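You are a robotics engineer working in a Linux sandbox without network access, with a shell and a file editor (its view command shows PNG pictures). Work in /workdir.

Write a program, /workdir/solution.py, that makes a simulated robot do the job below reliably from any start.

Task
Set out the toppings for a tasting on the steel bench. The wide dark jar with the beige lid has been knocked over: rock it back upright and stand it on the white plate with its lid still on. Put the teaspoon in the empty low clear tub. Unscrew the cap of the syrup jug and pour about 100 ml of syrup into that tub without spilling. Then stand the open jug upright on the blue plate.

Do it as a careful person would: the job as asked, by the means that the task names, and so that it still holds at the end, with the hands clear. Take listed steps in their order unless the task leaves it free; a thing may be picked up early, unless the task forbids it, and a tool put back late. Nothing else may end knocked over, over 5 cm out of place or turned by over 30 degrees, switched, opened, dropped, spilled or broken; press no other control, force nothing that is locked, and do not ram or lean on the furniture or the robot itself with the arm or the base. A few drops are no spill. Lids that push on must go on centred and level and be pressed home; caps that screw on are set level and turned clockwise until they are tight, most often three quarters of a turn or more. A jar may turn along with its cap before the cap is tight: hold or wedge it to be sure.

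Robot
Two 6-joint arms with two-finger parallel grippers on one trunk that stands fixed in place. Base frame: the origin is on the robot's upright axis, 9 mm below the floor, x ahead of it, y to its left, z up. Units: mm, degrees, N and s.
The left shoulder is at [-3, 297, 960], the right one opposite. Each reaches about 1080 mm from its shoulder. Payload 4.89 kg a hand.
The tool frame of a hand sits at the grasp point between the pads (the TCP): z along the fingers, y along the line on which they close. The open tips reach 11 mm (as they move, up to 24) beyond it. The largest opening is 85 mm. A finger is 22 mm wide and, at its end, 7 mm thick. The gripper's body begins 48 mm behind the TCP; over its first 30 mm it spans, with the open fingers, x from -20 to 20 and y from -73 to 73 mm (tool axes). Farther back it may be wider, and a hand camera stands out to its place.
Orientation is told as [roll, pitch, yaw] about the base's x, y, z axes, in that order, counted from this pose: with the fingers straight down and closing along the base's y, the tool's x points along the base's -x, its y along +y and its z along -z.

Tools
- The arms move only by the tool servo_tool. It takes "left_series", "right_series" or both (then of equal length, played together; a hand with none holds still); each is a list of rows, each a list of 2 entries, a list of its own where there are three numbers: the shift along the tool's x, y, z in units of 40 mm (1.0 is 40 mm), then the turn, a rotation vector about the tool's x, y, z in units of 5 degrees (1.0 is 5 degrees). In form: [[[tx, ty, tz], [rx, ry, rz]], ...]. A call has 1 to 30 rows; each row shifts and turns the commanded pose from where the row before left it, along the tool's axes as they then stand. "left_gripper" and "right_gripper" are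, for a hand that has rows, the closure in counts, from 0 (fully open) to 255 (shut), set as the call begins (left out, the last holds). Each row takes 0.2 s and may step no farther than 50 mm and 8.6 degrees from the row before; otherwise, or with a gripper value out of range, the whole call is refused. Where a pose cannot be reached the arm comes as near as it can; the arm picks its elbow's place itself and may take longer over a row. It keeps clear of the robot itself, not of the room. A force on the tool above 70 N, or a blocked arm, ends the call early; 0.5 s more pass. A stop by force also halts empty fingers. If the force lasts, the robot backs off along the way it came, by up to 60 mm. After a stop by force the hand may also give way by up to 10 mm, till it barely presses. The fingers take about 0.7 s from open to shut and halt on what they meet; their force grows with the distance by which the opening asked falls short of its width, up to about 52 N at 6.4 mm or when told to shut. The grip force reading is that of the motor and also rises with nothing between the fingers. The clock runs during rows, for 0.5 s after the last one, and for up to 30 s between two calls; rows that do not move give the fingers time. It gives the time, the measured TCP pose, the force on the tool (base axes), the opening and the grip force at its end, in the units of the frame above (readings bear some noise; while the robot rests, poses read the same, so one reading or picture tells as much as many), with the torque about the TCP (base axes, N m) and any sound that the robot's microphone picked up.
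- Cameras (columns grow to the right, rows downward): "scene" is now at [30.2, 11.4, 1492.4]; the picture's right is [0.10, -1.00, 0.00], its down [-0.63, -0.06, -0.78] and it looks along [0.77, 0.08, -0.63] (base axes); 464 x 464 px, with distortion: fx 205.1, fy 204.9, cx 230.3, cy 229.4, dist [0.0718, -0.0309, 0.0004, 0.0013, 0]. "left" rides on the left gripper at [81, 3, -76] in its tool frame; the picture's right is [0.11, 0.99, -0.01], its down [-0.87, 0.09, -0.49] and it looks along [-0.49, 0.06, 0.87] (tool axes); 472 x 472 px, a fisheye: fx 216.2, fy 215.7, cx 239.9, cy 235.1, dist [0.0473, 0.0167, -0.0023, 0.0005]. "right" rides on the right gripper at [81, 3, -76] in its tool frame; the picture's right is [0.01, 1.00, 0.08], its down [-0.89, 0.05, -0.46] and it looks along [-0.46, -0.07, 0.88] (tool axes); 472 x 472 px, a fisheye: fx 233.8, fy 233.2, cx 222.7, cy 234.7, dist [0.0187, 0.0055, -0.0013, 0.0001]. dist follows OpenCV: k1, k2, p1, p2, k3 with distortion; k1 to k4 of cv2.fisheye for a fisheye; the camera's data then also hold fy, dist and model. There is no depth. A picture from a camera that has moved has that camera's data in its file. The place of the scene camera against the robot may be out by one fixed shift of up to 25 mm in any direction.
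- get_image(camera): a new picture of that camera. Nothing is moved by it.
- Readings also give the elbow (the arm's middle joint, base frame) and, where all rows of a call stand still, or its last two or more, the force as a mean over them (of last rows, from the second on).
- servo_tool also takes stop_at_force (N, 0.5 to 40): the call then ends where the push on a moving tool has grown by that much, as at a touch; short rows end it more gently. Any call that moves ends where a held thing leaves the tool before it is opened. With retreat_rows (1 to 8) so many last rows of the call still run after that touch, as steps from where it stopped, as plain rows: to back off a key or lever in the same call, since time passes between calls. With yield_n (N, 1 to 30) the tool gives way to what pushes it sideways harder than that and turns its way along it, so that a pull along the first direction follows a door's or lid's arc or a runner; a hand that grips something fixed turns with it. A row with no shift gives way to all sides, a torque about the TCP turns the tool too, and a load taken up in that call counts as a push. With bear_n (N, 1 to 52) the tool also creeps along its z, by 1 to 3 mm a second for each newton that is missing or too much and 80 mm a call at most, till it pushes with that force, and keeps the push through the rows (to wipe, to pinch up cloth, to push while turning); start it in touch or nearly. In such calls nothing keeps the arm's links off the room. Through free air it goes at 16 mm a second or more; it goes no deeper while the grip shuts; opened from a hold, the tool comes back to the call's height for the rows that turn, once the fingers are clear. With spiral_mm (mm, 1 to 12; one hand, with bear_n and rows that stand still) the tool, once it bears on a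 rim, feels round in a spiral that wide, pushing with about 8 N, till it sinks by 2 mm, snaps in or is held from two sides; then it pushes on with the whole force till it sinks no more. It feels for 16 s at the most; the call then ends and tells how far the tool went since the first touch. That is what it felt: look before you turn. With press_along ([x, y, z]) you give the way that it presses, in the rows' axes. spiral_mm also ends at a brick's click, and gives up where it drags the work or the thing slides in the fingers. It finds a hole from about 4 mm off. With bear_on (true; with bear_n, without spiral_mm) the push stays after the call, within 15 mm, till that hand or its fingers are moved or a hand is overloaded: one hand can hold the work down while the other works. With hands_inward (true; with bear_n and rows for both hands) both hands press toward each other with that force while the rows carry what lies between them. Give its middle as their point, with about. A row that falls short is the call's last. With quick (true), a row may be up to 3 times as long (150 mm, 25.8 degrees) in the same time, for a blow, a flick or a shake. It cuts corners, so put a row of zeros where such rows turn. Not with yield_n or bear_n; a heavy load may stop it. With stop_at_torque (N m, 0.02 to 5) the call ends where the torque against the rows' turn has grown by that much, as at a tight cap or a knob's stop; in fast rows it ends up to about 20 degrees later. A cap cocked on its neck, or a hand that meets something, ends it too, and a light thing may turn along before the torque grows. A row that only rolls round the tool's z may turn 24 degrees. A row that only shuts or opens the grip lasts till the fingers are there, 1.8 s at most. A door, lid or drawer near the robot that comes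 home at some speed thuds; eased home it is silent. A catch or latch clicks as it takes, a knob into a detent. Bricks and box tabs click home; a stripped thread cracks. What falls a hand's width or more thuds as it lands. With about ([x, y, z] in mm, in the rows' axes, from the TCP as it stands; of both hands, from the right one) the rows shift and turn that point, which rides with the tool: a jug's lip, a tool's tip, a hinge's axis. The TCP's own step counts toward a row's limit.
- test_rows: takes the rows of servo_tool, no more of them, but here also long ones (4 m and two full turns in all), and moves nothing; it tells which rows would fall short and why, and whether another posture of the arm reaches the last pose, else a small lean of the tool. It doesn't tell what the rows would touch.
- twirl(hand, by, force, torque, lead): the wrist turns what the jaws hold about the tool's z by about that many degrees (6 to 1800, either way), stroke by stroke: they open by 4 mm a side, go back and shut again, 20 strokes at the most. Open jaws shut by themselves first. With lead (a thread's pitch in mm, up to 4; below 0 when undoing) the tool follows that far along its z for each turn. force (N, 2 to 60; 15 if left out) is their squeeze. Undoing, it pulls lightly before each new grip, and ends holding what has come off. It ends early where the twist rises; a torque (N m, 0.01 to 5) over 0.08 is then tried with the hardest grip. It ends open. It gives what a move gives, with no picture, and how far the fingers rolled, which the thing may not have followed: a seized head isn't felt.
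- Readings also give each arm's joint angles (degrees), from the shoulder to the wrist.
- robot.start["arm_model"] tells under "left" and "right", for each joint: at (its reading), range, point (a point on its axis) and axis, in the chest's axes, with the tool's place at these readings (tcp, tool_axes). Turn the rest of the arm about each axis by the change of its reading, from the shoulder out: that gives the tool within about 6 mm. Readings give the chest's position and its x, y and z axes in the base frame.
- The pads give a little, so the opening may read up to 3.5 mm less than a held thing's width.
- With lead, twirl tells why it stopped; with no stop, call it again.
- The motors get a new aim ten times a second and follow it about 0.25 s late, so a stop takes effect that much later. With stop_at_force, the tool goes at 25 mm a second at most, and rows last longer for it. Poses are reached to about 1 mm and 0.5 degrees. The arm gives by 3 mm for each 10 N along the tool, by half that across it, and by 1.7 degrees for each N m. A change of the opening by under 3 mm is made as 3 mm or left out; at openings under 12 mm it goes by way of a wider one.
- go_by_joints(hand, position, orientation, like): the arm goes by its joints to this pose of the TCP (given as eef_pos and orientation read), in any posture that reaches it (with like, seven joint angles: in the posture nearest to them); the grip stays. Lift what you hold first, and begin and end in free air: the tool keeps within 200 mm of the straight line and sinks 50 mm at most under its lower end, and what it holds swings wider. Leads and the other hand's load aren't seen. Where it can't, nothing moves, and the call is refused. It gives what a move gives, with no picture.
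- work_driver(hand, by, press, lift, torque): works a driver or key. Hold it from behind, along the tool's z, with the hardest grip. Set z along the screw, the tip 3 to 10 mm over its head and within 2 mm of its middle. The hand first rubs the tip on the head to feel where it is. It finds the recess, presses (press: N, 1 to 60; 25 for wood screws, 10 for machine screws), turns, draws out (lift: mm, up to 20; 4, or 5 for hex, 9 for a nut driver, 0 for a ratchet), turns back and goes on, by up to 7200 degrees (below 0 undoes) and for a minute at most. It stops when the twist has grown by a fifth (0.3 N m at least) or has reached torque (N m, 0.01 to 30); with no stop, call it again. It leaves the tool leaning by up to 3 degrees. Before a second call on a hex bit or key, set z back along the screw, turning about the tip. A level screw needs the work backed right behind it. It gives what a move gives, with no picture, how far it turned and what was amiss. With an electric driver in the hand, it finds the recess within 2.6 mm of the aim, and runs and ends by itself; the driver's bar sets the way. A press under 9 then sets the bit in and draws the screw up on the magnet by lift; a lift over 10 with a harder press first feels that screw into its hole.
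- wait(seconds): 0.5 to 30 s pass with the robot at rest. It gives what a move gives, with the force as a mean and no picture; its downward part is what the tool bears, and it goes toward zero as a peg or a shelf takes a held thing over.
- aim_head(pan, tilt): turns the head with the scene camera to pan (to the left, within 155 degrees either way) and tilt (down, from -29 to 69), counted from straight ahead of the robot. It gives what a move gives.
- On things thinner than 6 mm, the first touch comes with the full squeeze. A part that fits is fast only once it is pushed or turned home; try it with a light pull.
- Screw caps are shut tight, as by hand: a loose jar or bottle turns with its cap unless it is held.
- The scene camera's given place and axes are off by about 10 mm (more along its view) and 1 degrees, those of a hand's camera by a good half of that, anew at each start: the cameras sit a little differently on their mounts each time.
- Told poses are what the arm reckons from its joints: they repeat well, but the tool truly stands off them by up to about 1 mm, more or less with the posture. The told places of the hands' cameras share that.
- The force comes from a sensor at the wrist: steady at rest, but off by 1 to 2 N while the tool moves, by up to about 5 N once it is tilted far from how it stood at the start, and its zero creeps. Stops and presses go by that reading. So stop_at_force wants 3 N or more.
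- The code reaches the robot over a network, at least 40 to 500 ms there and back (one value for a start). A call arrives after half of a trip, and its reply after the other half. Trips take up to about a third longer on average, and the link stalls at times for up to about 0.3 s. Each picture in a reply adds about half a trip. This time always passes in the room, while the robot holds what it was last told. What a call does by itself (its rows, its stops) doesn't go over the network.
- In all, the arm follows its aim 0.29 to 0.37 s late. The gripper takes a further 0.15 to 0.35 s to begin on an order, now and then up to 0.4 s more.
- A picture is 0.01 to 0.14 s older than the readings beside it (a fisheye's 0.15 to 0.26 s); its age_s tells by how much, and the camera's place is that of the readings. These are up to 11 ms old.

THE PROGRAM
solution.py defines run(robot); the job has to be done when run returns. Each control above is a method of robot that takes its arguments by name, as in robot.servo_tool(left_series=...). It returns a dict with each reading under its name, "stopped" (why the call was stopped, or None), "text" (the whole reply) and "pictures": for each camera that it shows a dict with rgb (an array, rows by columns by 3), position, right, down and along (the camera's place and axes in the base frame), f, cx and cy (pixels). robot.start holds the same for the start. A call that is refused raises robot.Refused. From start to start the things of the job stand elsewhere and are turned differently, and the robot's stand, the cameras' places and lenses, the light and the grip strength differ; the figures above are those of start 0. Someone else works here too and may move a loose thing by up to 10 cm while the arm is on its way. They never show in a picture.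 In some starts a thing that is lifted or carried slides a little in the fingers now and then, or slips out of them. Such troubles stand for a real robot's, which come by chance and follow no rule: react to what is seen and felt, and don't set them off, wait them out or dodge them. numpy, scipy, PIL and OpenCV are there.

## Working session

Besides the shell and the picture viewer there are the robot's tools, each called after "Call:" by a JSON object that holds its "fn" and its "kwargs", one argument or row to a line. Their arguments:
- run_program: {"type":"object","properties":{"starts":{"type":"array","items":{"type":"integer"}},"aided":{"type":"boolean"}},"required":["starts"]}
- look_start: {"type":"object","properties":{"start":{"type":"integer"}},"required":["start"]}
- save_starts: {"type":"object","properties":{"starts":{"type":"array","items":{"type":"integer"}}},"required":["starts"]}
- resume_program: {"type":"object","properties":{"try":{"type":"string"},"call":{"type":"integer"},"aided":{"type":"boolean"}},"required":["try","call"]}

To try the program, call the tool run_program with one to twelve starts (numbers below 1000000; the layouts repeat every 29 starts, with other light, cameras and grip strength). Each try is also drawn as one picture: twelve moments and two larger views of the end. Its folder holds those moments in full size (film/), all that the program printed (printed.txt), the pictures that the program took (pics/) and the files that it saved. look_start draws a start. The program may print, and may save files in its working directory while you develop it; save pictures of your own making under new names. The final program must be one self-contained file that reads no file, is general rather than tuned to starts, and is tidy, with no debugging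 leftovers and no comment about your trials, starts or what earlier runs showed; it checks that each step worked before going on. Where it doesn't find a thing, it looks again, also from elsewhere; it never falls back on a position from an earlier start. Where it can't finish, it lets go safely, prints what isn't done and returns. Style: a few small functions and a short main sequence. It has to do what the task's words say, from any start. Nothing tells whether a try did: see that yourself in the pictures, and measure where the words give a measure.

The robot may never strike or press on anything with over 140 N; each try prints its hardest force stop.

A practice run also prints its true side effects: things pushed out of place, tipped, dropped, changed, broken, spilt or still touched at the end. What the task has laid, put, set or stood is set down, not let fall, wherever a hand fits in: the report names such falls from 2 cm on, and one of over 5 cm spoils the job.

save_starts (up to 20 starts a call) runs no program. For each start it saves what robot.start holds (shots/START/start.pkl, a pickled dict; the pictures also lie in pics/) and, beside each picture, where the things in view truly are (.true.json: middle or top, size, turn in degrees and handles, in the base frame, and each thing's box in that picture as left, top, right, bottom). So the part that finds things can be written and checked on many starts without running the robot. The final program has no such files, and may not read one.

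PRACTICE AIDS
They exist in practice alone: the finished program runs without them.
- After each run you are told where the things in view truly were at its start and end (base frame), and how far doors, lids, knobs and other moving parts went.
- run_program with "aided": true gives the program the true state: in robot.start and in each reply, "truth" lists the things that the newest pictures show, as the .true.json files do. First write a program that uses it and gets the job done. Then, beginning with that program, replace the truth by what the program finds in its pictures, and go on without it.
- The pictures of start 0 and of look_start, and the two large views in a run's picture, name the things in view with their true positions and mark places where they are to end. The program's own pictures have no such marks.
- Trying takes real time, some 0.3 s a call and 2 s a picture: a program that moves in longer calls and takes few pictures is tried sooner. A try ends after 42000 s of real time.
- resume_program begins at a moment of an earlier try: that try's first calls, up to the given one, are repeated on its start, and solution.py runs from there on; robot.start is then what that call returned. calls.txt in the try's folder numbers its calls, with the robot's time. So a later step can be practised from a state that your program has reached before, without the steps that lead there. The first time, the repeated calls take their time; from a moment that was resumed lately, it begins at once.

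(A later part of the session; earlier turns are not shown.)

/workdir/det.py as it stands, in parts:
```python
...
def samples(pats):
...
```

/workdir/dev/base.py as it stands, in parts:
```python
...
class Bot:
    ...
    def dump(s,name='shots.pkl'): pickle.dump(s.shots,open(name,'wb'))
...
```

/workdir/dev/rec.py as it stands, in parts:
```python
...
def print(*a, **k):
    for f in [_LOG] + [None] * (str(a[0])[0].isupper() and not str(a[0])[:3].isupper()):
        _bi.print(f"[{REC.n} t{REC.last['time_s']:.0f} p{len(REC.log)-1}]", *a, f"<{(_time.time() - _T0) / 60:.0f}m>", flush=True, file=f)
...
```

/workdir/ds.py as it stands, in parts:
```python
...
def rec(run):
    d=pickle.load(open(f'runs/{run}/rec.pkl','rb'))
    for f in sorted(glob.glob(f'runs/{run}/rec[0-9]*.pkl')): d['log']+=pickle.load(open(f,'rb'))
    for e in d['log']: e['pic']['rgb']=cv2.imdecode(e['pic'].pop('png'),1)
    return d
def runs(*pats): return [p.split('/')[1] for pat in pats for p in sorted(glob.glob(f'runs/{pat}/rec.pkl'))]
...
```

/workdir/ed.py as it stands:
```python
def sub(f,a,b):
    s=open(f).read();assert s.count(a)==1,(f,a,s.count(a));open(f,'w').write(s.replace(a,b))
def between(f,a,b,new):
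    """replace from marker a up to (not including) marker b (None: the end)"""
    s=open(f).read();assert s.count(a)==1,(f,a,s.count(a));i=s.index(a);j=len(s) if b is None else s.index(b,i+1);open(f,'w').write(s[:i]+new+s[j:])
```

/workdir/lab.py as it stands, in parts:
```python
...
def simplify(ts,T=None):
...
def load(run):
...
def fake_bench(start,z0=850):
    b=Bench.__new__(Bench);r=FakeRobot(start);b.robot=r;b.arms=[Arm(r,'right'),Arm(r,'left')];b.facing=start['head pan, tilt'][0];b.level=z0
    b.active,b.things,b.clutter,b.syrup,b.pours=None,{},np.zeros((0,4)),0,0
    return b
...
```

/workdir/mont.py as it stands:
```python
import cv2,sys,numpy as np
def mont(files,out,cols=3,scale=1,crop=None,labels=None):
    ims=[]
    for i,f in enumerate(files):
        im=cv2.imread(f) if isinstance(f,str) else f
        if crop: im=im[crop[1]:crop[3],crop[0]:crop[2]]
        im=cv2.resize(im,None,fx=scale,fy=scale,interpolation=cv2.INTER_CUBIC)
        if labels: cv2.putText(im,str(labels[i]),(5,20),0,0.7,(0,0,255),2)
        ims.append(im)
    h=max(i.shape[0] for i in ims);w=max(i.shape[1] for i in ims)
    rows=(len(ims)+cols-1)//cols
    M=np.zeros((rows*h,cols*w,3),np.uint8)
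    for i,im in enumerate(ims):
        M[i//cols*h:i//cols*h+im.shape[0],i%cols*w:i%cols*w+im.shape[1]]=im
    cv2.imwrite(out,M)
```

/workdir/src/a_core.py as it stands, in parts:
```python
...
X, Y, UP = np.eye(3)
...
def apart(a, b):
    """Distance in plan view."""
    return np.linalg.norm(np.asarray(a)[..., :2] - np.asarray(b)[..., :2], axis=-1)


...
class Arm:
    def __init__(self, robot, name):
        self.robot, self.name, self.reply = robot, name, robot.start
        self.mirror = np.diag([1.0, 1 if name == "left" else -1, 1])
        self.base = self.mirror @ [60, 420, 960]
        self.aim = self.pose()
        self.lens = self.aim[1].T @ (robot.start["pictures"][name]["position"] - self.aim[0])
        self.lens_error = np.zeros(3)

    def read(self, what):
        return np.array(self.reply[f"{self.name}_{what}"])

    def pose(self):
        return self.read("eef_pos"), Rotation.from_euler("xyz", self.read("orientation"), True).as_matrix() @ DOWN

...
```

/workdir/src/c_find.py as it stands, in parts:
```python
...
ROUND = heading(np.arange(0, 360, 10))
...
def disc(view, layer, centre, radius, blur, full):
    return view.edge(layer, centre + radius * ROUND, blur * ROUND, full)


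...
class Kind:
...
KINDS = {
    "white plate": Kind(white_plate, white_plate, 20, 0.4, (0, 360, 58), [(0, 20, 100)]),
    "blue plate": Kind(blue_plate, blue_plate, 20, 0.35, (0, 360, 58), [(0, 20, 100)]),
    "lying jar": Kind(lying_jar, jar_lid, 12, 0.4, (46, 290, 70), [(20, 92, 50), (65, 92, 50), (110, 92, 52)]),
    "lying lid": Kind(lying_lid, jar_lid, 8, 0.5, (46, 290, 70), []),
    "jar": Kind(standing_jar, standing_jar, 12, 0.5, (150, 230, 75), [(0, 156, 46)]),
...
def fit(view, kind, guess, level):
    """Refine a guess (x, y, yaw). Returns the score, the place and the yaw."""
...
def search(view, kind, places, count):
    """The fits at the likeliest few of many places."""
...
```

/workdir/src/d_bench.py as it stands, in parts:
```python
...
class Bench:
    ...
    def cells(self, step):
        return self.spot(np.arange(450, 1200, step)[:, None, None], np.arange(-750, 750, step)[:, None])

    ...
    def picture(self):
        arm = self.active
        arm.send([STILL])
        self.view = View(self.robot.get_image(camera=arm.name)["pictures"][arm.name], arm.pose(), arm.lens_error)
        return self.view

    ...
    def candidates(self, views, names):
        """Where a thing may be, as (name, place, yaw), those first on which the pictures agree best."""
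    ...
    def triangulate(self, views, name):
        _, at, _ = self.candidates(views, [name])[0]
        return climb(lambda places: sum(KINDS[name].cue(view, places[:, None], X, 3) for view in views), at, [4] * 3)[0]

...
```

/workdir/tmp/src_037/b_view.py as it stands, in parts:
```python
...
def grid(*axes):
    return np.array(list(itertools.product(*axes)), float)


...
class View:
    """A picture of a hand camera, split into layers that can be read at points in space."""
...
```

```bash
cd /workdir && cat ds.py pics.py lab.py heel.py det.py; sed -n 85,110p runs/041_start24/calls.txt
```

```text
import pickle,glob,cv2,numpy as np,sys,time
from mont import mont
np.set_printoptions(precision=2,suppress=True,linewidth=170)
def rec(run):
    d=pickle.load(open(f'runs/{run}/rec.pkl','rb'))
    for f in sorted(glob.glob(f'runs/{run}/rec[0-9]*.pkl')): d['log']+=pickle.load(open(f,'rb'))
    for e in d['log']: e['pic']['rgb']=cv2.imdecode(e['pic'].pop('png'),1)
    return d
def runs(*pats): return [p.split('/')[1] for pat in pats for p in sorted(glob.glob(f'runs/{pat}/rec.pkl'))]
def bgr(e): return np.ascontiguousarray(e['pic']['rgb'][...,::-1])
if __name__=='__main__':
    ims=[];lab=[]
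    for r in runs(sys.argv[1]):
        L=rec(r)['log']
        sel=sys.argv[2]
        idx=[i for i,e in enumerate(L) if e['tag']==sel] if sel.replace(' ','').replace('_','').isalpha() else eval(sel)
        for i in idx: ims.append(bgr(L[i]));lab.append(f"{r[9:]}:{i} {L[i]['tag']}")
    mont(ims,'tmp/m.png',int(sys.argv[3]),float(sys.argv[4]),eval(sys.argv[5]) if len(sys.argv)>5 else None,lab)
"""python3 pics.py cols scale run:i,j run:k ... [crop=(..)]"""
from ds import *
ims=[];lab=[];crop=None
for a in sys.argv[3:]:
    if a.startswith('crop='): crop=eval(a[5:]);continue
    r,idx=a.split(':');n,s=r.split('_');L=rec(f'{int(n):03d}_start{s}')['log']
    for i in eval('['+idx+']'): ims.append(bgr(L[i]));lab.append(f"{s}:{i} {L[i]['tag']}")
mont(ims,'tmp/m.png',int(sys.argv[1]),float(sys.argv[2]),crop,lab)
"""offline bench: loads src parts, gives views with truth"""
import glob,os,pickle,time,sys
from ds import *
for f in sorted(glob.glob('/workdir/src/[a-z]_*.py')): exec(compile(open(f).read(),f,'exec'))
if os.path.exists('tmp/m.png'): os.remove('tmp/m.png')
def pose_of(reply,h):
    return np.array(reply[h+'_eef_pos']),Rotation.from_euler('xyz',reply[h+'_orientation'],True).as_matrix()@DOWN
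def simplify(ts,T=None):
    T={} if T is None else T
    for t in ts or []:
        if 'foot_top_z' not in t: continue
        c=np.array(t['centre'],float);n=t['name'];z=t['foot_top_z'][0];p=np.r_[c[:2],z]
        if 'plate' in n: T.setdefault('plates',{})[round(c[1]/20)]=p
        elif 'spread jar' in n:
            az=t['yaw']%180-90
            T['jar']=(p-70*heading(az)*(t['tilt']>45),az,t['tilt'])
        elif 'syrup jug' in n: T['jug']=(p-4*heading(t['yaw']),t['yaw'],t['tilt'])
        elif 'portion tub' in n: T['tub']=(p,0);T['z0']=z
        elif 'teaspoon' in n: T['spoon']=(p,t['yaw'],t['tilt'])
        elif 'jug cap' in n: T['cap']=(p,0)
    if 'plates' in T:
        P=sorted(T['plates'].values(),key=lambda p:p[1]);T['blue']=(P[0],0);T['white']=(P[-1],0)
    return T
def load(run):
    d=rec(run);f=f'tmp/lens_{run}.pkl'
    if not os.path.exists(f):
        pickle.dump({h:lens_error(View(d['start']['pictures'][h],pose_of(d['start'],h),np.zeros(3))) for h in('left','right')},open(f,'wb'))
    le=pickle.load(open(f,'rb'));T={};V=[]
    for e in d['log']:
        v=View(e['pic'],pose_of(e['reply'],e['cam']),le[e['cam']]);v.tag=e['tag'];v.cam=e['cam'];v.T=simplify(e['truth']);v.e=e;V.append(v);simplify(e['truth'],T)
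    T['pan']=d['start']['head pan, tilt'][0]
    return V,T
def rect(v,c,yaw,hx,hy,res=1,layer=None):
    x,y=np.meshgrid(np.arange(-hx,hx+.01,res),np.arange(hy,-hy-.01,-res))
    P=c+x[...,None]*heading(yaw)+y[...,None]*heading(yaw+90)
    if layer is not None: return v.read(layer,P)
    return np.nan_to_num(np.stack([v.read(v.picture['rgb'][...,k].astype(np.float32),P) for k in(2,1,0)],-1)).astype(np.uint8)
class FakeRobot:
    def __init__(s,start): s.start=start
def fake_bench(start,z0=850):
    b=Bench.__new__(Bench);r=FakeRobot(start);b.robot=r;b.arms=[Arm(r,'right'),Arm(r,'left')];b.facing=start['head pan, tilt'][0];b.level=z0
    b.active,b.things,b.clutter,b.syrup,b.pours=None,{},np.zeros((0,4)),0,0
    return b
def state(run,step):
    import re
    d=pickle.load(open(f'runs/{run}/rec.pkl','rb'))
    n=int(re.findall(r'\[(\d+) t\d+ p-?\d+\] ===== '+step,open(f'runs/{run}/log.txt').read())[0])
    b=fake_bench(d['start']);b.__dict__.update(pickle.loads(d['states'][n])[0]);return b
from lab import *
import sys
for r in runs(*sys.argv[1:]):
    d=rec(r);o=[];prev=None
    L=d['log']
    for i,e in enumerate(L):
        if e['tag'] in('pour','target tub') and 'pour' in(e['tag'],L[min(i+1,len(L)-1)]['tag']) and (e['tag']!='pour' or L[i-1]['tag']!='pour' or i+1==len(L) or L[i+1]['tag']!='pour'):
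            T={t['name']:t for t in e['truth']}
            if 'maple syrup jug' not in T: continue
            j=T['maple syrup jug'];pose=pose_of(e['reply'],e['cam']);yaw=bearing(pose[1][:,1])+90
            tubc=np.array(T['portion tub']['centre']);z0=T['portion tub']['foot_top_z'][0]
            if heading(yaw)@(tubc-pose[0])>0: yaw+=180
            ax=turn(UP,yaw)@turn(Y,-j['tilt']);org=np.array(j['centre'])-ax@[4,0,102.5]
            heel=org+ax@[-45,0,4];grip=ax.T@(pose[0]+11*pose[1][:,2]-org);lip=org+ax@[-16,0,205]
            R=turn(UP,yaw+180).T
            capc=np.array(T['jug cap']['centre']) if 'jug cap' in T else None
            print(r[4:],i,e['tag'][:4],'tilt',j['tilt'],'grip',grip.round(0),'heel-cap',(R@(heel-capc))[:2].round(0) if capc is not None else '','heel-tub',(R@(heel-tubc))[:2].round(0),'foot',j['foot_top_z'][0]-z0,'lip',(R@(lip-[*tubc[:2],z0])).round(0),e['reply'][e['cam']+'_grasp_force'])
"""python3 det.py 'run patterns' 'kinds' [dz] : true / false scores of the detectors over recorded views"""
exec(open('lab.py').read())
def truths(v,T):
    o={};t=v.T
    if 'jar' in t: o['lying jar' if t['jar'][2]>45 else 'jar']=(np.r_[t['jar'][0][:2],max(t['jar'][0][2],T['z0'])],t['jar'][1])
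    if 'jug' in t and t['jug'][2]<5:
        capped=apart(t['cap'][0],t['jug'][0])<15 if 'cap' in t else not T.get('opened');T['opened']=not capped
        o['jug' if capped else 'open jug']=t['jug'][:2]
    if 'cap' in t and t['cap'][0][2]<T['z0']+10: o['cap']=t['cap']
    inside='spoon' in t and 'tub' in t and apart(t['spoon'][0],t['tub'][0])<40 and t['spoon'][0][2]<T['z0']+10
    if 'spoon' in t and not inside: o['spoon']=(np.r_[(t['spoon'][0]+47*heading(t['spoon'][1]))[:2],T['z0']],t['spoon'][1])
    if 'tub' in t: o['tub with spoon' if inside else 'tub']=(t['tub'][0],t['spoon'][1] if inside else 0)
    for p in t.get('plates',{}).values(): o['white plate' if apart(p,T['white'][0])<apart(p,T['blue'][0]) else 'blue plate']=(p,0)
    return o
FAM=[{'jar','lying jar'},{'jug','open jug'},{'tub','tub with spoon'}]
def samples(pats):
    for r in runs(*pats.split()):
        V,T=load(r)
        if 'z0' not in T: continue
        old={3:'spoon',4:'spoon',5:'tub',6:'jug',7:'jar',8:'white plate'}
        for i,v in enumerate(V):
            o=truths(v,T);tag=old.get(i,'') if r<'032' else v.tag
            mode,name=tag.split(' ',1) if tag.startswith(('hover','target')) else('look',tag)
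            fam=next((f for f in FAM if name in f),{name})
            for n in fam&o.keys():
                if mode=='look' and r>'032' and unit(o[n][0]+KINDS[n].sight[0]*UP-v.eye)@v.pose[1][:,2]<.9: continue
                if n==name or mode!='look' or 'jar' not in n or r<'032': yield f'{int(r[:3])}_{r[9:]}:{i}',mode,n,v,o[n][0],o[n][1],fam-{n}
if __name__=='__main__':
    R={};dz=float(sys.argv[3]) if len(sys.argv)>3 else 0
    for key,mode,n,v,p,yaw,oth in samples(sys.argv[1]):
        if sys.argv[2]!='all' and n not in sys.argv[2].split(','): continue
        K=KINDS[n];P=p+[1,-2,dz]+grid(range(-140,141,4),range(-140,141,4),[0]);F=search(v,K,P,3)
        g=max([f for f in F if apart(f[1],p)<15+abs(dz)]+[(0,p+99,yaw)],key=lambda f:f[0]);b=max([f[0] for f in F if apart(f[1],p)>=15+abs(dz)]+[0])
        o=max([f[0] for k in oth if mode=='look' and 'tub' not in k for f in search(v,KINDS[k],P,3)]+[0])
        R.setdefault((n,mode),[]).append((key,g[0],b,o,apart(g[1],p),abs(wrap(g[2]-yaw))*(K.looks is not K.cue)))
    for k,L in sorted(R.items()):
        w=lambda j,s,f:'/'.join(f%e[j] for e in sorted(L,key=lambda e:s*e[j])[:2])+'@'+min(L,key=lambda e:s*e[j])[0]
        print(f'{k[0]:14s}{k[1]:7s}n={len(L):3d} true med {np.median([e[1] for e in L]):.2f} min',w(1,1,'%.2f'),' false',w(2,-1,'%.2f'),*([' other',w(3,-1,'%.2f')] if max(e[3] for e in L) else []),' err',w(4,-1,'%.1f'),*([' yaw',w(5,-1,'%d')] if max(e[5] for e in L) else []))
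85 168.1 s servo_tool
86 168.2 s get_image
87 173.1 s servo_tool
88 174.0 s servo_tool
89 174.1 s get_image
90 175.1 s servo_tool
91 176.1 s servo_tool
92 178.4 s servo_tool
93 180.6 s servo_tool
94 182.3 s servo_tool
95 184.8 s servo_tool
96 186.7 s servo_tool
97 188.7 s servo_tool
98 189.6 s servo_tool
99 193.8 s servo_tool
100 194.7 s servo_tool
101 194.8 s get_image
102 198.3 s servo_tool
103 199.3 s servo_tool
104 199.4 s get_image
105 201.9 s servo_tool
106 202.8 s servo_tool
107 202.9 s get_image
108 204.3 s servo_tool
109 205.3 s servo_tool
110 205.4 s get_image
```

```bash
cd /workdir && python3 pics.py 3 0.7 41_24:18,19,20,21,22,23 && python3 moves.py "04* 03[5-9]*" 2>&1 | tail -30; cat moves.py
```

```text
"""when did things that we don't handle (or before we handle them) move?"""
from lab import *
for r in runs(*sys.argv[1:]):
    d=rec(r);last={};L=d['log']
    for i,e in enumerate(L):
        for t in e['truth'] or []:
            if 'centre' not in t: continue
            n=t['name'];c=np.array(t['centre'])
            if 'plate' in n:
                ks=[k for k in last if k.startswith(n) and apart(last[k][0],c)<150];n=ks[0] if ks else n+str(i)+str(c[1])
            if n in last and apart(last[n][0],c)>12:
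                j=last[n][1];tags=[x['tag'] for x in L[j:i+1]]
                key={'spread':'jar','jar lid':'jar','jug':'jug','spoon':'spoon'};k=next((v for a,v in key.items() if a in n),None)
                log=open(f'runs/{r}/log.txt').read().split('\n');n0,n1=L[max(j-1,0)]['call'],e['call']
                gripped=any(('grip ' in l or 'pinch' in l or 'DEV pour' in l) and n0<=int(l[1:].split()[0])<=n1 for l in log if l.startswith('['))
                if not(k and gripped) and 'lid' not in n: print(r,n[:16],round(apart(last[n][0],c)),f'{j}-{i}',tags[:5],'hand',[round(np.linalg.norm(np.array(L[x]['reply'][L[x]['cam']+'_eef_pos'])-last[n][0])) for x in(j,i)])
            last[n]=c,i
```

View /workdir/tmp/m.png

```text
The path /workdir/tmp/m.png does not exist. Please provide a valid path.
```

```bash
cd /workdir && python3 moves.py "04*" "03[5-9]*" 2>&1 | tail -30; python3 pics.py 3 0.7 41_24:18,19,20,21,22,23
```

```text
040_start19 teaspoon 84 27-28 ['hover spoon', 'tub'] hand [89, 338]
040_start3 teaspoon 74 27-28 ['hover spoon', 'tub'] hand [87, 509]
040_start6 teaspoon 55 36-37 ['hover spoon', 'tub'] hand [85, 344]
041_start24 side plate0-436. 74 20-21 ['hover jar', 'white plate'] hand [277, 287]
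036_start9 maple syrup jug 99 4-5 ['hover open jug', 'target tub with spoon'] hand [162, 128]
036_start9 maple syrup jug 91 21-22 ['hover open jug', 'target tub with spoon'] hand [161, 123]
036_start9 maple syrup jug 85 39-40 ['hover open jug', 'target tub with spoon'] hand [160, 119]
037_start15 side plate0-38.0 82 10-11 ['tub', 'white plate'] hand [490, 548]
```

View /workdir/tmp/m.png

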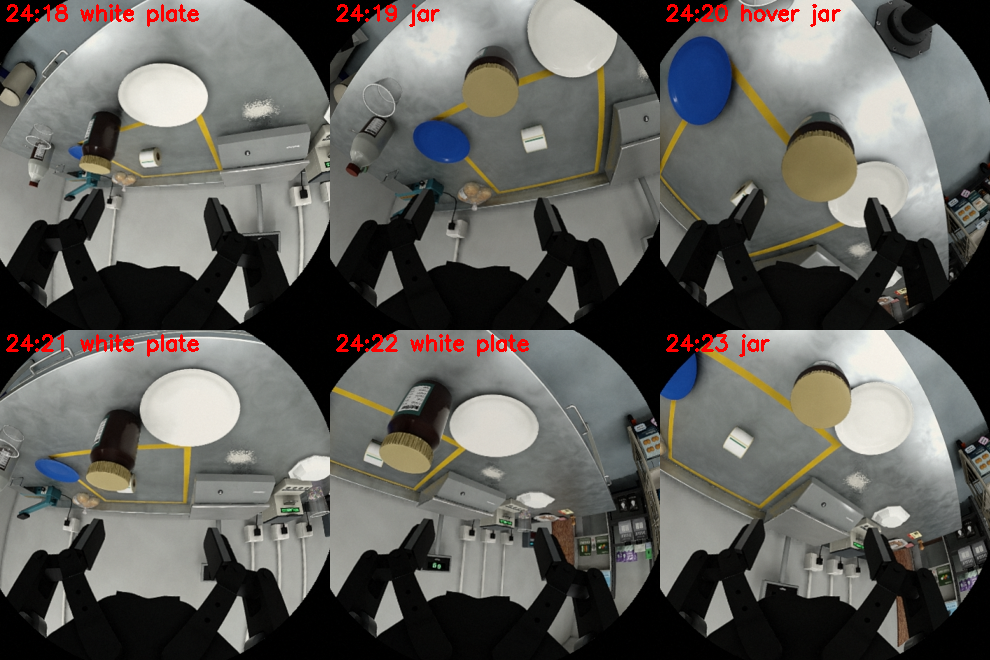

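```bash
cd /workdir && cat > tgt.py <<'EOF'
exec(open('lab.py').read())
S=[]
for r in runs('037_*','038_*','039_*','040_*','041_*'):
    try: V,T=load(r)
    except Exception as e: print(r,e);continue
    for i,v in enumerate(V):
        if v.tag.startswith('target'):
            n=v.tag[7:].replace(' with spoon','')
            if n=='tub':
                p=v.T.get('tub',[None])[0]
            else:
                P=list(v.T.get('plates',{}).values());ref=T[n.split()[0]][0]
                p=min(P,key=lambda q:apart(q,ref)) if P else None
                if p is not None and apart(p,ref)>150: p=None
            if p is None: p=T[n.split()[0]][0]
            mode='pour' if 'open jug' in V[i-1].tag and n=='tub' else 'carry'
            S.append((f'{int(r[:3])}_{r[9:]}:{i}',n,mode,v.picture,v.pose,v.pose[1].T@(v.eye-v.picture['position']),p))
pickle.dump(S,open('tmp/targets.pkl','wb'))
from collections import Counter
print(Counter((s[1],s[2]) for s in S))
EOF
python3 tgt.py; cat > tgt2.py <<'EOF'
exec(open('lab.py').read())
S=pickle.load(open('tmp/targets.pkl','rb'))
ims=[];lab=[]
for n,mode,k in (('white plate','carry',6),('blue plate','carry',6),('tub','carry',6),('tub','pour',6)):
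    L=[s for s in S if s[1]==n and s[2]==mode]
    for s in L[::max(1,len(L)//k)][:k]:
        ims.append(np.ascontiguousarray(s[3]['rgb'][...,::-1]));lab.append(s[0])
mont(ims,'tmp/m.png',6,0.55,None,lab)
EOF
python3 tgt2.py
```

```text
Counter({('white plate', 'carry'): 25, ('tub', 'carry'): 24, ('tub', 'pour'): 14, ('blue plate', 'carry'): 13})
```

View /workdir/tmp/m.png

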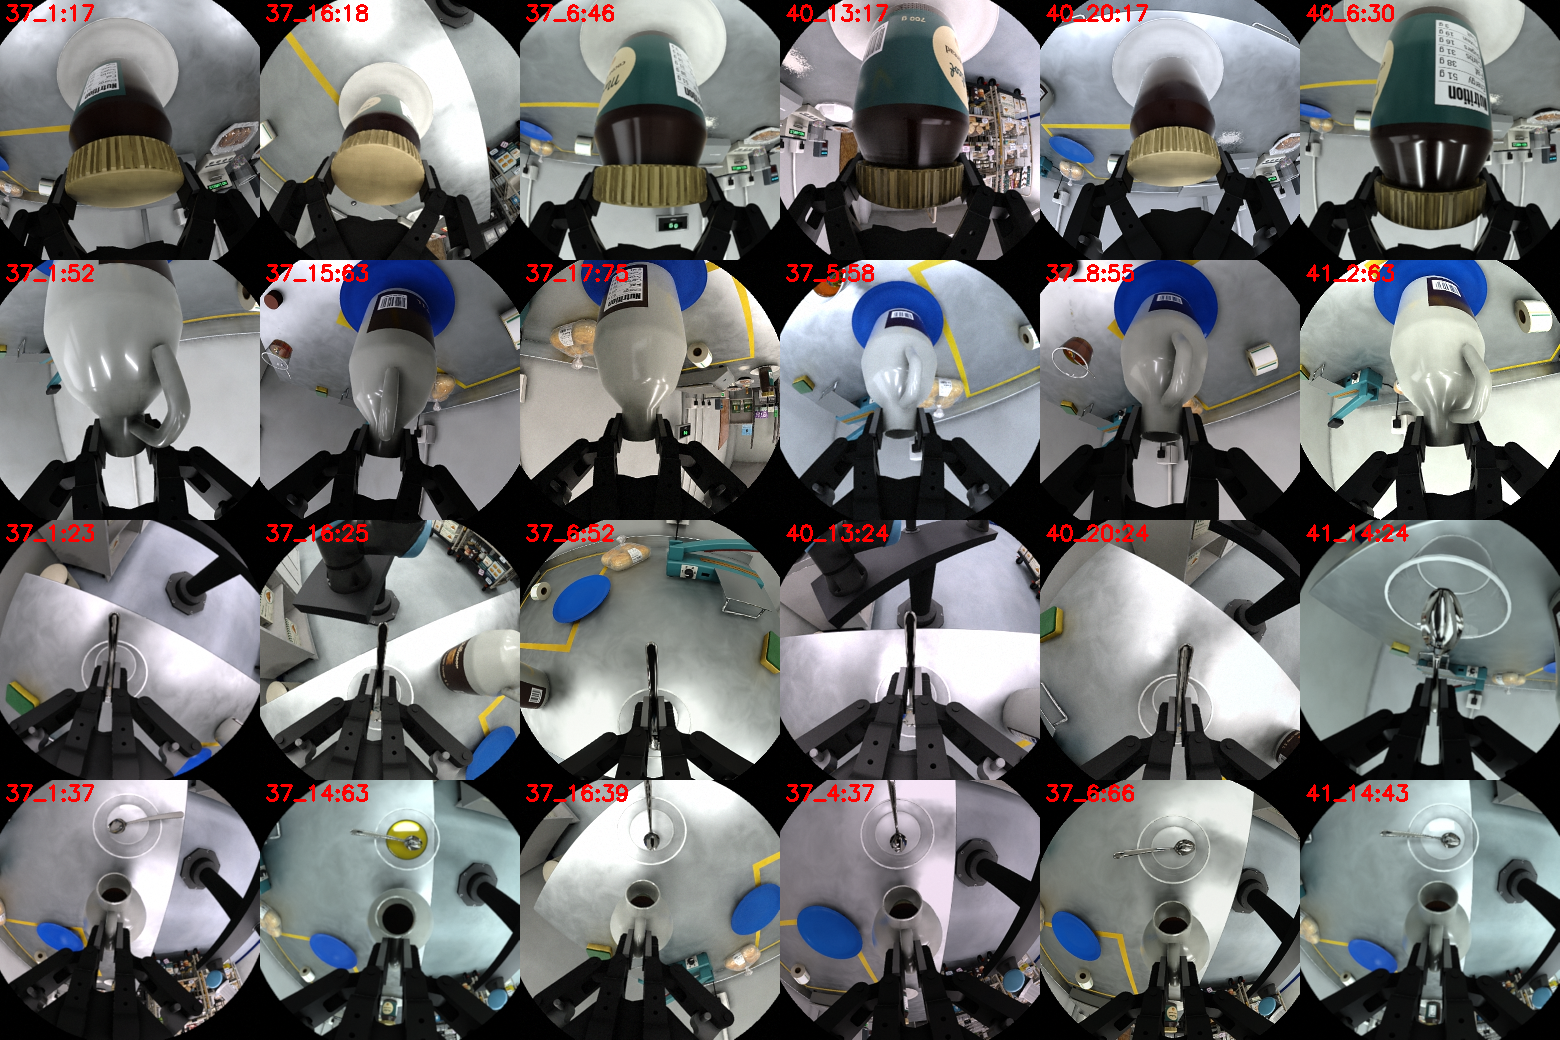

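```bash
cd /workdir && cat > tgt3.py <<'EOF'
exec(open('lab.py').read())
S=pickle.load(open('tmp/targets.pkl','rb'))
def w2(view, at, ahead, blur):
    lighter = disc(view, view.grey, at + 19 * UP, 100, blur, 0.4)
    warmer = disc(view, view.blue, at + 19 * UP, 100, blur, -0.1)
    return np.maximum(lighter, (lighter + 2 * warmer) / 3)
def mk(q,full=.4):
  def w3(view, at, ahead, blur):
    face = view.read(view.grey, at + 15 * UP + 80 * ROUND)
    uneven = np.quantile(np.nan_to_num(abs(face - np.roll(face, 3, -1)), nan=1), q,-1)
    lighter = disc(view, view.grey, at + 19 * UP, 100, blur, full)
    warmer = disc(view, view.blue, at + 19 * UP, 100, blur, -full/4)
    return np.maximum(lighter, (lighter + 2 * warmer) / 3)-uneven
  return w3
for n,mode,fs in (('white plate','carry',[white_plate,w2,mk(.25),mk(.25,.2)]),('blue plate','carry',[blue_plate]),('tub','carry',[tub]),('tub','pour',[tub])):
  for f in fs:
    K=Kind(f,f,KINDS[n].blur,0,KINDS[n].sight,[]);o=[]
    for key,name,m,pic,pose,le,p in S:
        if (name,m)!=(n,mode): continue
        v=View(pic,pose,le)
        F=search(v,K,p+grid(range(-120,121,6),range(-120,121,6),[0]),3)
        t=fit(v,K,[*p[:2],0],p[2])
        o.append(f"{t[0]:.2f}/{max([f[0] for f in F if apart(f[1],p)>14]+[0]):.2f}"+('!' if apart(t[1],p)>6 else '')+('' if any(apart(f[1],p)<14 for f in F) else '?'))
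    print(n,mode,f.__name__,' '.join(o))
EOF
python3 tgt3.py
```

```text
white plate carry white_plate 0.29/0.10 0.32/0.13 0.29/0.10 0.35/0.13 0.14/0.12? 0.26/0.16? 0.28/0.16? 0.33/0.01 0.11/0.19!? 0.27/0.03 -0.01/0.10!? 0.40/0.18 -0.15/0.07!? 0.30/0.15 0.34/0.13 0.23/0.22? 0.20/0.16? 0.32/0.15? 0.31/0.10 0.34/0.09 -0.05/0.23!? 0.31/0.15 0.31/0.16? 0.31/0.11 0.18/0.12?
white plate carry w2 0.36/0.25? 0.38/0.21 0.33/0.20? 0.43/0.19? 0.24/0.17? 0.32/0.27? 0.35/0.28? 0.39/0.11 0.18/0.27! 0.32/0.15 0.10/0.20!? 0.46/0.19 0.15/0.23! 0.37/0.27? 0.41/0.21? 0.30/0.23? 0.27/0.20? 0.38/0.24? 0.38/0.14? 0.42/0.15 0.31/0.21 0.36/0.23 0.36/0.27? 0.38/0.22? 0.07/0.19!?
white plate carry w3 0.09/0.21 0.35/0.18 0.31/0.13? 0.40/0.17? 0.21/0.12? 0.30/0.19? 0.31/0.24? 0.35/0.08 0.12/0.23!? 0.30/0.10 0.04/0.15!? 0.44/0.15 0.18/0.16? 0.34/0.22 0.38/0.18 0.27/0.21? 0.23/0.21? 0.35/0.18? 0.34/0.14? 0.37/0.15 -0.02/0.20!? 0.34/0.21 0.34/0.21? 0.35/0.21? 0.05/0.15!?
white plate carry w3 0.49/0.26 0.52/0.23 0.47/0.19 0.49/0.24? 0.35/0.22? 0.46/0.25? 0.48/0.30? 0.51/0.08 0.19/0.25!? 0.45/0.15 0.06/0.22!? 0.58/0.22 0.25/0.16 0.47/0.28 0.52/0.25 0.43/0.26? 0.40/0.24 0.55/0.24? 0.51/0.21 0.52/0.13 0.33/0.24? 0.50/0.25 0.52/0.27 0.53/0.24 0.08/0.18!?
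blue plate carry blue_plate 0.05/0.05!? 0.06/0.07!? 0.50/0.06 0.55/0.15 0.36/0.11 0.48/0.00 0.59/0.00 0.34/0.10 0.57/0.06 0.26/0.07 0.44/0.09 0.40/0.00 0.53/0.00
tub carry tub 0.72/0.17 0.48/0.16 0.75/0.20 0.21/0.24? 0.28/0.16 0.95/0.23 0.29/0.19 0.68/0.20 0.17/0.19! 0.24/0.18 0.71/0.15 0.47/0.13 0.27/0.21 0.85/0.25 0.24/0.15 0.20/0.18 0.63/0.16 0.79/0.18 0.34/0.22 0.59/0.16 0.72/0.25 0.17/0.21? 0.97/0.18 0.13/0.20!?
tub pour tub 0.71/0.16 0.63/0.19 0.61/0.18 0.68/0.20 0.50/0.15 0.65/0.11 0.61/0.22 0.58/0.16 0.72/0.18 0.52/0.19 0.71/0.15 0.40/0.15 0.50/0.15 0.48/0.17
```

```bash
cd /workdir && sed -i "s/K=Kind(f,f,KINDS\[n\].blur/K=Kind(f,f,6/; s/\[white_plate,w2,mk(.25),mk(.25,.2)\]/[white_plate,mk(.5,.2),mk(.25,.2)]/" tgt3.py && python3 tgt3.py && python3 - <<'EOF'
from ed import *
sub('det.py',"o['tub with spoon' if inside else 'tub']=(t['tub'][0],t['spoon'][1] if inside else 0)","o['tub']=(t['tub'][0],0)")
sub('det.py',",{'tub','tub with spoon'}]","]")
EOF
time python3 det.py "037_* 040_* 041_*" "white plate"
```

```text
white plate carry white_plate 0.29/0.16 0.32/0.14 0.29/0.11 0.35/0.14 0.14/0.12 0.26/0.16 0.28/0.23 0.33/0.03 0.27/0.18? 0.27/0.11 -0.12/0.09! 0.40/0.18 -0.64/0.08? 0.30/0.15 0.33/0.11 0.23/0.23 0.20/0.17 0.31/0.12 0.31/0.12 0.34/0.07 -0.69/0.25? 0.31/0.14 0.31/0.17 0.31/0.21 0.18/0.21?
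white plate carry w3 0.46/0.17 0.49/0.19 0.45/0.16 0.46/0.22 0.27/0.17 0.43/0.23 0.44/0.29 0.48/0.10 0.37/0.21 0.42/0.14 -0.22/0.17 0.55/0.23 -0.57/0.11? 0.42/0.21 0.48/0.20 0.38/0.29 0.36/0.21 0.52/0.18 0.47/0.19 0.49/0.11 -0.59/0.29? 0.47/0.19 0.48/0.25 0.50/0.18 0.26/0.09
white plate carry w3 0.49/0.29 0.52/0.24 0.47/0.17 0.50/0.23 0.35/0.24 0.46/0.25 0.48/0.33 0.51/0.16 0.41/0.22 0.45/0.20 0.28/0.21 0.58/0.21 0.25/0.17 0.46/0.28 0.52/0.25 0.43/0.33 0.40/0.25 0.55/0.24 0.51/0.22 0.52/0.20 0.33/0.32 0.51/0.24 0.52/0.29 0.53/0.24 0.28/0.31?
blue plate carry blue_plate 0.05/0.05! 0.12/0.07 0.50/0.08 0.55/0.16 0.36/0.12 0.48/0.14 0.59/0.13! 0.34/0.08 0.57/0.11 0.26/0.09 0.44/0.10 0.40/0.10 0.53/0.11
tub carry tub 0.72/0.17 0.48/0.16 0.75/0.20 0.21/0.24? 0.28/0.16 0.95/0.23 0.29/0.19 0.68/0.20 0.17/0.19! 0.24/0.18 0.71/0.15 0.47/0.13 0.27/0.21 0.85/0.25 0.24/0.15 0.20/0.18 0.63/0.16 0.79/0.18 0.34/0.22 0.59/0.16 0.72/0.25 0.17/0.21? 0.97/0.18 0.13/0.20!?
tub pour tub 0.71/0.16 0.63/0.19 0.61/0.18 0.68/0.20 0.50/0.15 0.65/0.11 0.61/0.22 0.58/0.16 0.72/0.18 0.52/0.19 0.71/0.15 0.40/0.15 0.50/0.15 0.48/0.17
white plate   look   n=139 true med 0.86 min 0.00/0.00@37_16:19  false 0.53/0.45@40_5:18  err 140.0/140.0@37_16:19
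white plate   target n= 25 true med 0.00 min 0.00/0.00@37_14:17  false 0.25/0.21@37_14:17  err 140.0/140.0@37_14:17
real	0m34.315s
user	0m46.862s
sys	0m2.150s
```

```bash
cd /workdir && cat > wp.py <<'EOF'
__name__='x'
exec(open('det.py').read())
S=[s for s in samples("037_* 040_* 041_*") if s[2]=='white plate' and s[1]=='look']
def mk(q,full=.4):
  def w3(view, at, ahead, blur):
    face = view.read(view.grey, at + 15 * UP + 80 * ROUND)
    uneven = np.quantile(np.nan_to_num(abs(face - np.roll(face, 3, -1)), nan=1), q,-1)
    lighter = disc(view, view.grey, at + 19 * UP, 100, blur, full)
    warmer = disc(view, view.blue, at + 19 * UP, 100, blur, -full/4)
    return np.maximum(lighter, (lighter + 2 * warmer) / 3)-uneven
  return w3
for full in (.4,.2):
  for blur in (20,12,8):
    f=mk(.5,full);K=Kind(f,f,blur,0,KINDS['white plate'].sight,[]);o=[]
    for key,mode,n,v,p,yaw,oth in S:
        F=search(v,K,p+[1,-2,0]+grid(range(-140,141,4),range(-140,141,4),[0]),3)
        o.append((round(max([f[0] for f in F if apart(f[1],p)<14]+[0]),2),round(max([f[0] for f in F if apart(f[1],p)>=14]+[0]),2),key))
    print(full,blur,'med',np.median([x[0] for x in o]),'low',[f'{a:.2f}/{b:.2f}@{c}' for a,b,c in sorted(o)[:7]],'false',[f'{a:.2f}/{b:.2f}@{c}' for a,b,c in sorted(o,key=lambda x:-x[1])[:3]])
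EOF
time python3 wp.py
```

```text
0.4 20 med 0.8600000143051147 low ['0.00/0.19@40_18:22', '0.00/0.32@37_16:19', '0.00/0.32@40_20:18', '0.45/0.15@41_22:18', '0.45/0.41@40_13:18', '0.50/0.37@37_4:18', '0.51/0.21@40_1:18'] false ['0.54/0.53@40_5:18', '0.51/0.45@37_1:18', '0.45/0.41@40_13:18']
0.4 12 med 0.85 low ['0.45/0.18@41_22:18', '0.45/0.42@40_13:18', '0.47/0.21@40_20:18', '0.50/0.13@37_17:32', '0.50/0.37@37_4:18', '0.50/0.46@37_1:18', '0.51/0.21@40_1:18'] false ['0.50/0.46@37_1:18', '0.45/0.42@40_13:18', '0.50/0.37@37_4:18']
0.4 8 med 0.85 low ['0.45/0.18@41_22:18', '0.45/0.41@40_13:18', '0.47/0.21@40_20:18', '0.49/0.37@37_4:18', '0.50/0.13@37_17:32', '0.51/0.17@37_1:18', '0.51/0.21@40_1:18'] false ['0.45/0.41@40_13:18', '0.49/0.37@37_4:18', '0.56/0.32@37_16:19']
0.2 20 med 0.97 low ['0.60/0.52@37_1:18', '0.61/0.27@40_1:18', '0.61/0.29@40_20:18', '0.61/0.43@37_4:18', '0.61/0.46@40_13:18', '0.62/0.43@37_17:32', '0.62/0.45@40_18:23'] false ['0.65/0.61@40_5:18', '0.60/0.52@37_1:18', '0.61/0.46@40_13:18']
0.2 12 med 0.97 low ['0.60/0.52@37_1:18', '0.61/0.17@37_17:32', '0.61/0.27@40_1:18', '0.61/0.29@40_20:18', '0.61/0.42@37_4:18', '0.61/0.48@40_13:18', '0.63/0.22@40_18:23'] false ['0.60/0.52@37_1:18', '0.61/0.48@40_13:18', '0.63/0.44@40_12:18']
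0.2 8 med 0.97 low ['0.60/0.22@37_1:18', '0.60/0.42@37_4:18', '0.61/0.27@40_1:18', '0.61/0.29@40_20:18', '0.61/0.47@40_13:18', '0.62/0.16@37_17:32', '0.62/0.22@40_18:23'] false ['0.61/0.47@40_13:18', '0.60/0.42@37_4:18', '0.67/0.39@37_16:19']
real	1m26.847s
user	2m27.864s
sys	0m2.344s
```

```bash
cd /workdir && python3 - <<'EOF'
from ed import *
sub('src/c_find.py',"""100, blur, 0.4)
    warmer = disc(view, view.blue, at + 19 * UP, 100, blur, -0.1)""","""100, blur, 0.2)
    warmer = disc(view, view.blue, at + 19 * UP, 100, blur, -0.05)""")
sub('src/c_find.py','Kind(white_plate, white_plate, 20, 0.4,','Kind(white_plate, white_plate, 8, 0.5,')
sub('src/c_find.py','Kind(blue_plate, blue_plate, 20, 0.35,','Kind(blue_plate, blue_plate, 12, 0.35,')
EOF
cat > sv.py <<'EOF'
exec(open('lab.py').read())
for r in runs('037_*','040_*','041_*'):
    V,T=load(r);d=rec(r);b=fake_bench(d['start']);views=V[:5];T0={}
    for v in views: simplify(v.e['truth'],T0)
    t=time.time();z=[b.triangulate(views,n)[2]-T['z0'] for n in ('blue plate','white plate','jug')]
    b.level=T['z0']+np.median(z);o=[]
    for n in('white','blue'):
        c=b.candidates(views,[n+' plate']);o.append(next((i for i,x in enumerate(c) if apart(x[1],T0[n][0])<20),None))
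    K=KINDS['white plate'];fl=0
    for v in V[:11]:
        fl=max([fl]+[f[0] for f in search(v,K,b.cells(10).reshape(-1,3),5) if apart(f[1],T0['white'][0])>60 and apart(f[1],T0['blue'][0])>60])
    print(r,np.array(z),o,'false',round(fl,2),round(time.time()-t))
EOF
python3 sv.py; python3 det.py "037_* 040_* 041_*" "blue plate"
```

```text
037_start1 [-1.  -0.5  0. ] [0, 0] false 0.56 6
037_start12 [-7.5 -2.  -1.5] [0, 0] false 0.52 5
037_start14 [-7.5 -2.   0.5] [0, 0] false 0.68 6
037_start15 [0.  4.  0.5] [0, 0] false 0.5 5
037_start16 [-6.   2.  -0.5] [0, 0] false 0.5 5
037_start17 [-6.5 -1.  -1.5] [0, 0] false 0.5 6
037_start24 [-6.   0.5 -1.5] [0, 0] false 0.51 5
037_start3 [-4.  -2.5 -1. ] [0, 0] false 0.48 6
037_start4 [-10.  -1.  -1.] [0, 0] false 0.51 5
037_start5 [0.5 5.  3. ] [0, 0] false 0.51 5
037_start6 [-9.  -0.5 -2. ] [0, 0] false 0.49 5
037_start8 [-4. -1.  0.] [0, 0] false 0.49 5
040_start1 [-1.5 -0.5  0. ] [0, 0] false 0.57 6
040_start12 [-7.5 -2.  -1.5] [0, 0] false 0.52 5
040_start13 [-4. -3.  0.] [0, 0] false 0.55 5
040_start17 [-6.5  1.  -1. ] [0, 0] false 0.5 5
040_start18 [ 5.  -3.5  0.5] [0, 0] false 0.5 5
040_start19 [-5.   7.   0.5] [0, 0] false 0.53 5
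040_start20 [-6.   4.5 -1. ] [0, 0] false 0.62 6
040_start24 [-5.5  0.  -1.5] [0, 0] false 0.51 5
040_start25 [ 2.5 -3.5 -2. ] [0, 0] false 0.5 6
040_start3 [-4.  -2.5 -1.5] [0, 0] false 0.47 5
040_start5 [0.  5.5 3.5] [0, 0] false 0.51 5
040_start6 [-9.  -0.5 -1.5] [0, 0] false 0.52 5
041_start14 [-7.  -2.5  0.5] [0, 0] false 0.68 5
041_start2 [ 0.5  1.5 -2. ] [0, 0] false 0.53 6
041_start22 [ 3.5 -3.5  5. ] [0, 0] false 0.51 6
041_start24 [-5.5  0.5 -1.5] [0, 0] false 0.53 5
blue plate    look   n= 56 true med 0.84 min 0.61/0.62@41_24:62  false 0.19/0.19@37_1:53  err 5.9/5.0@41_22:53
blue plate    target n= 13 true med 0.44 min 0.00/0.00@37_1:52  false 0.17/0.14@41_24:61  err 140.0/140.0@37_1:52
```

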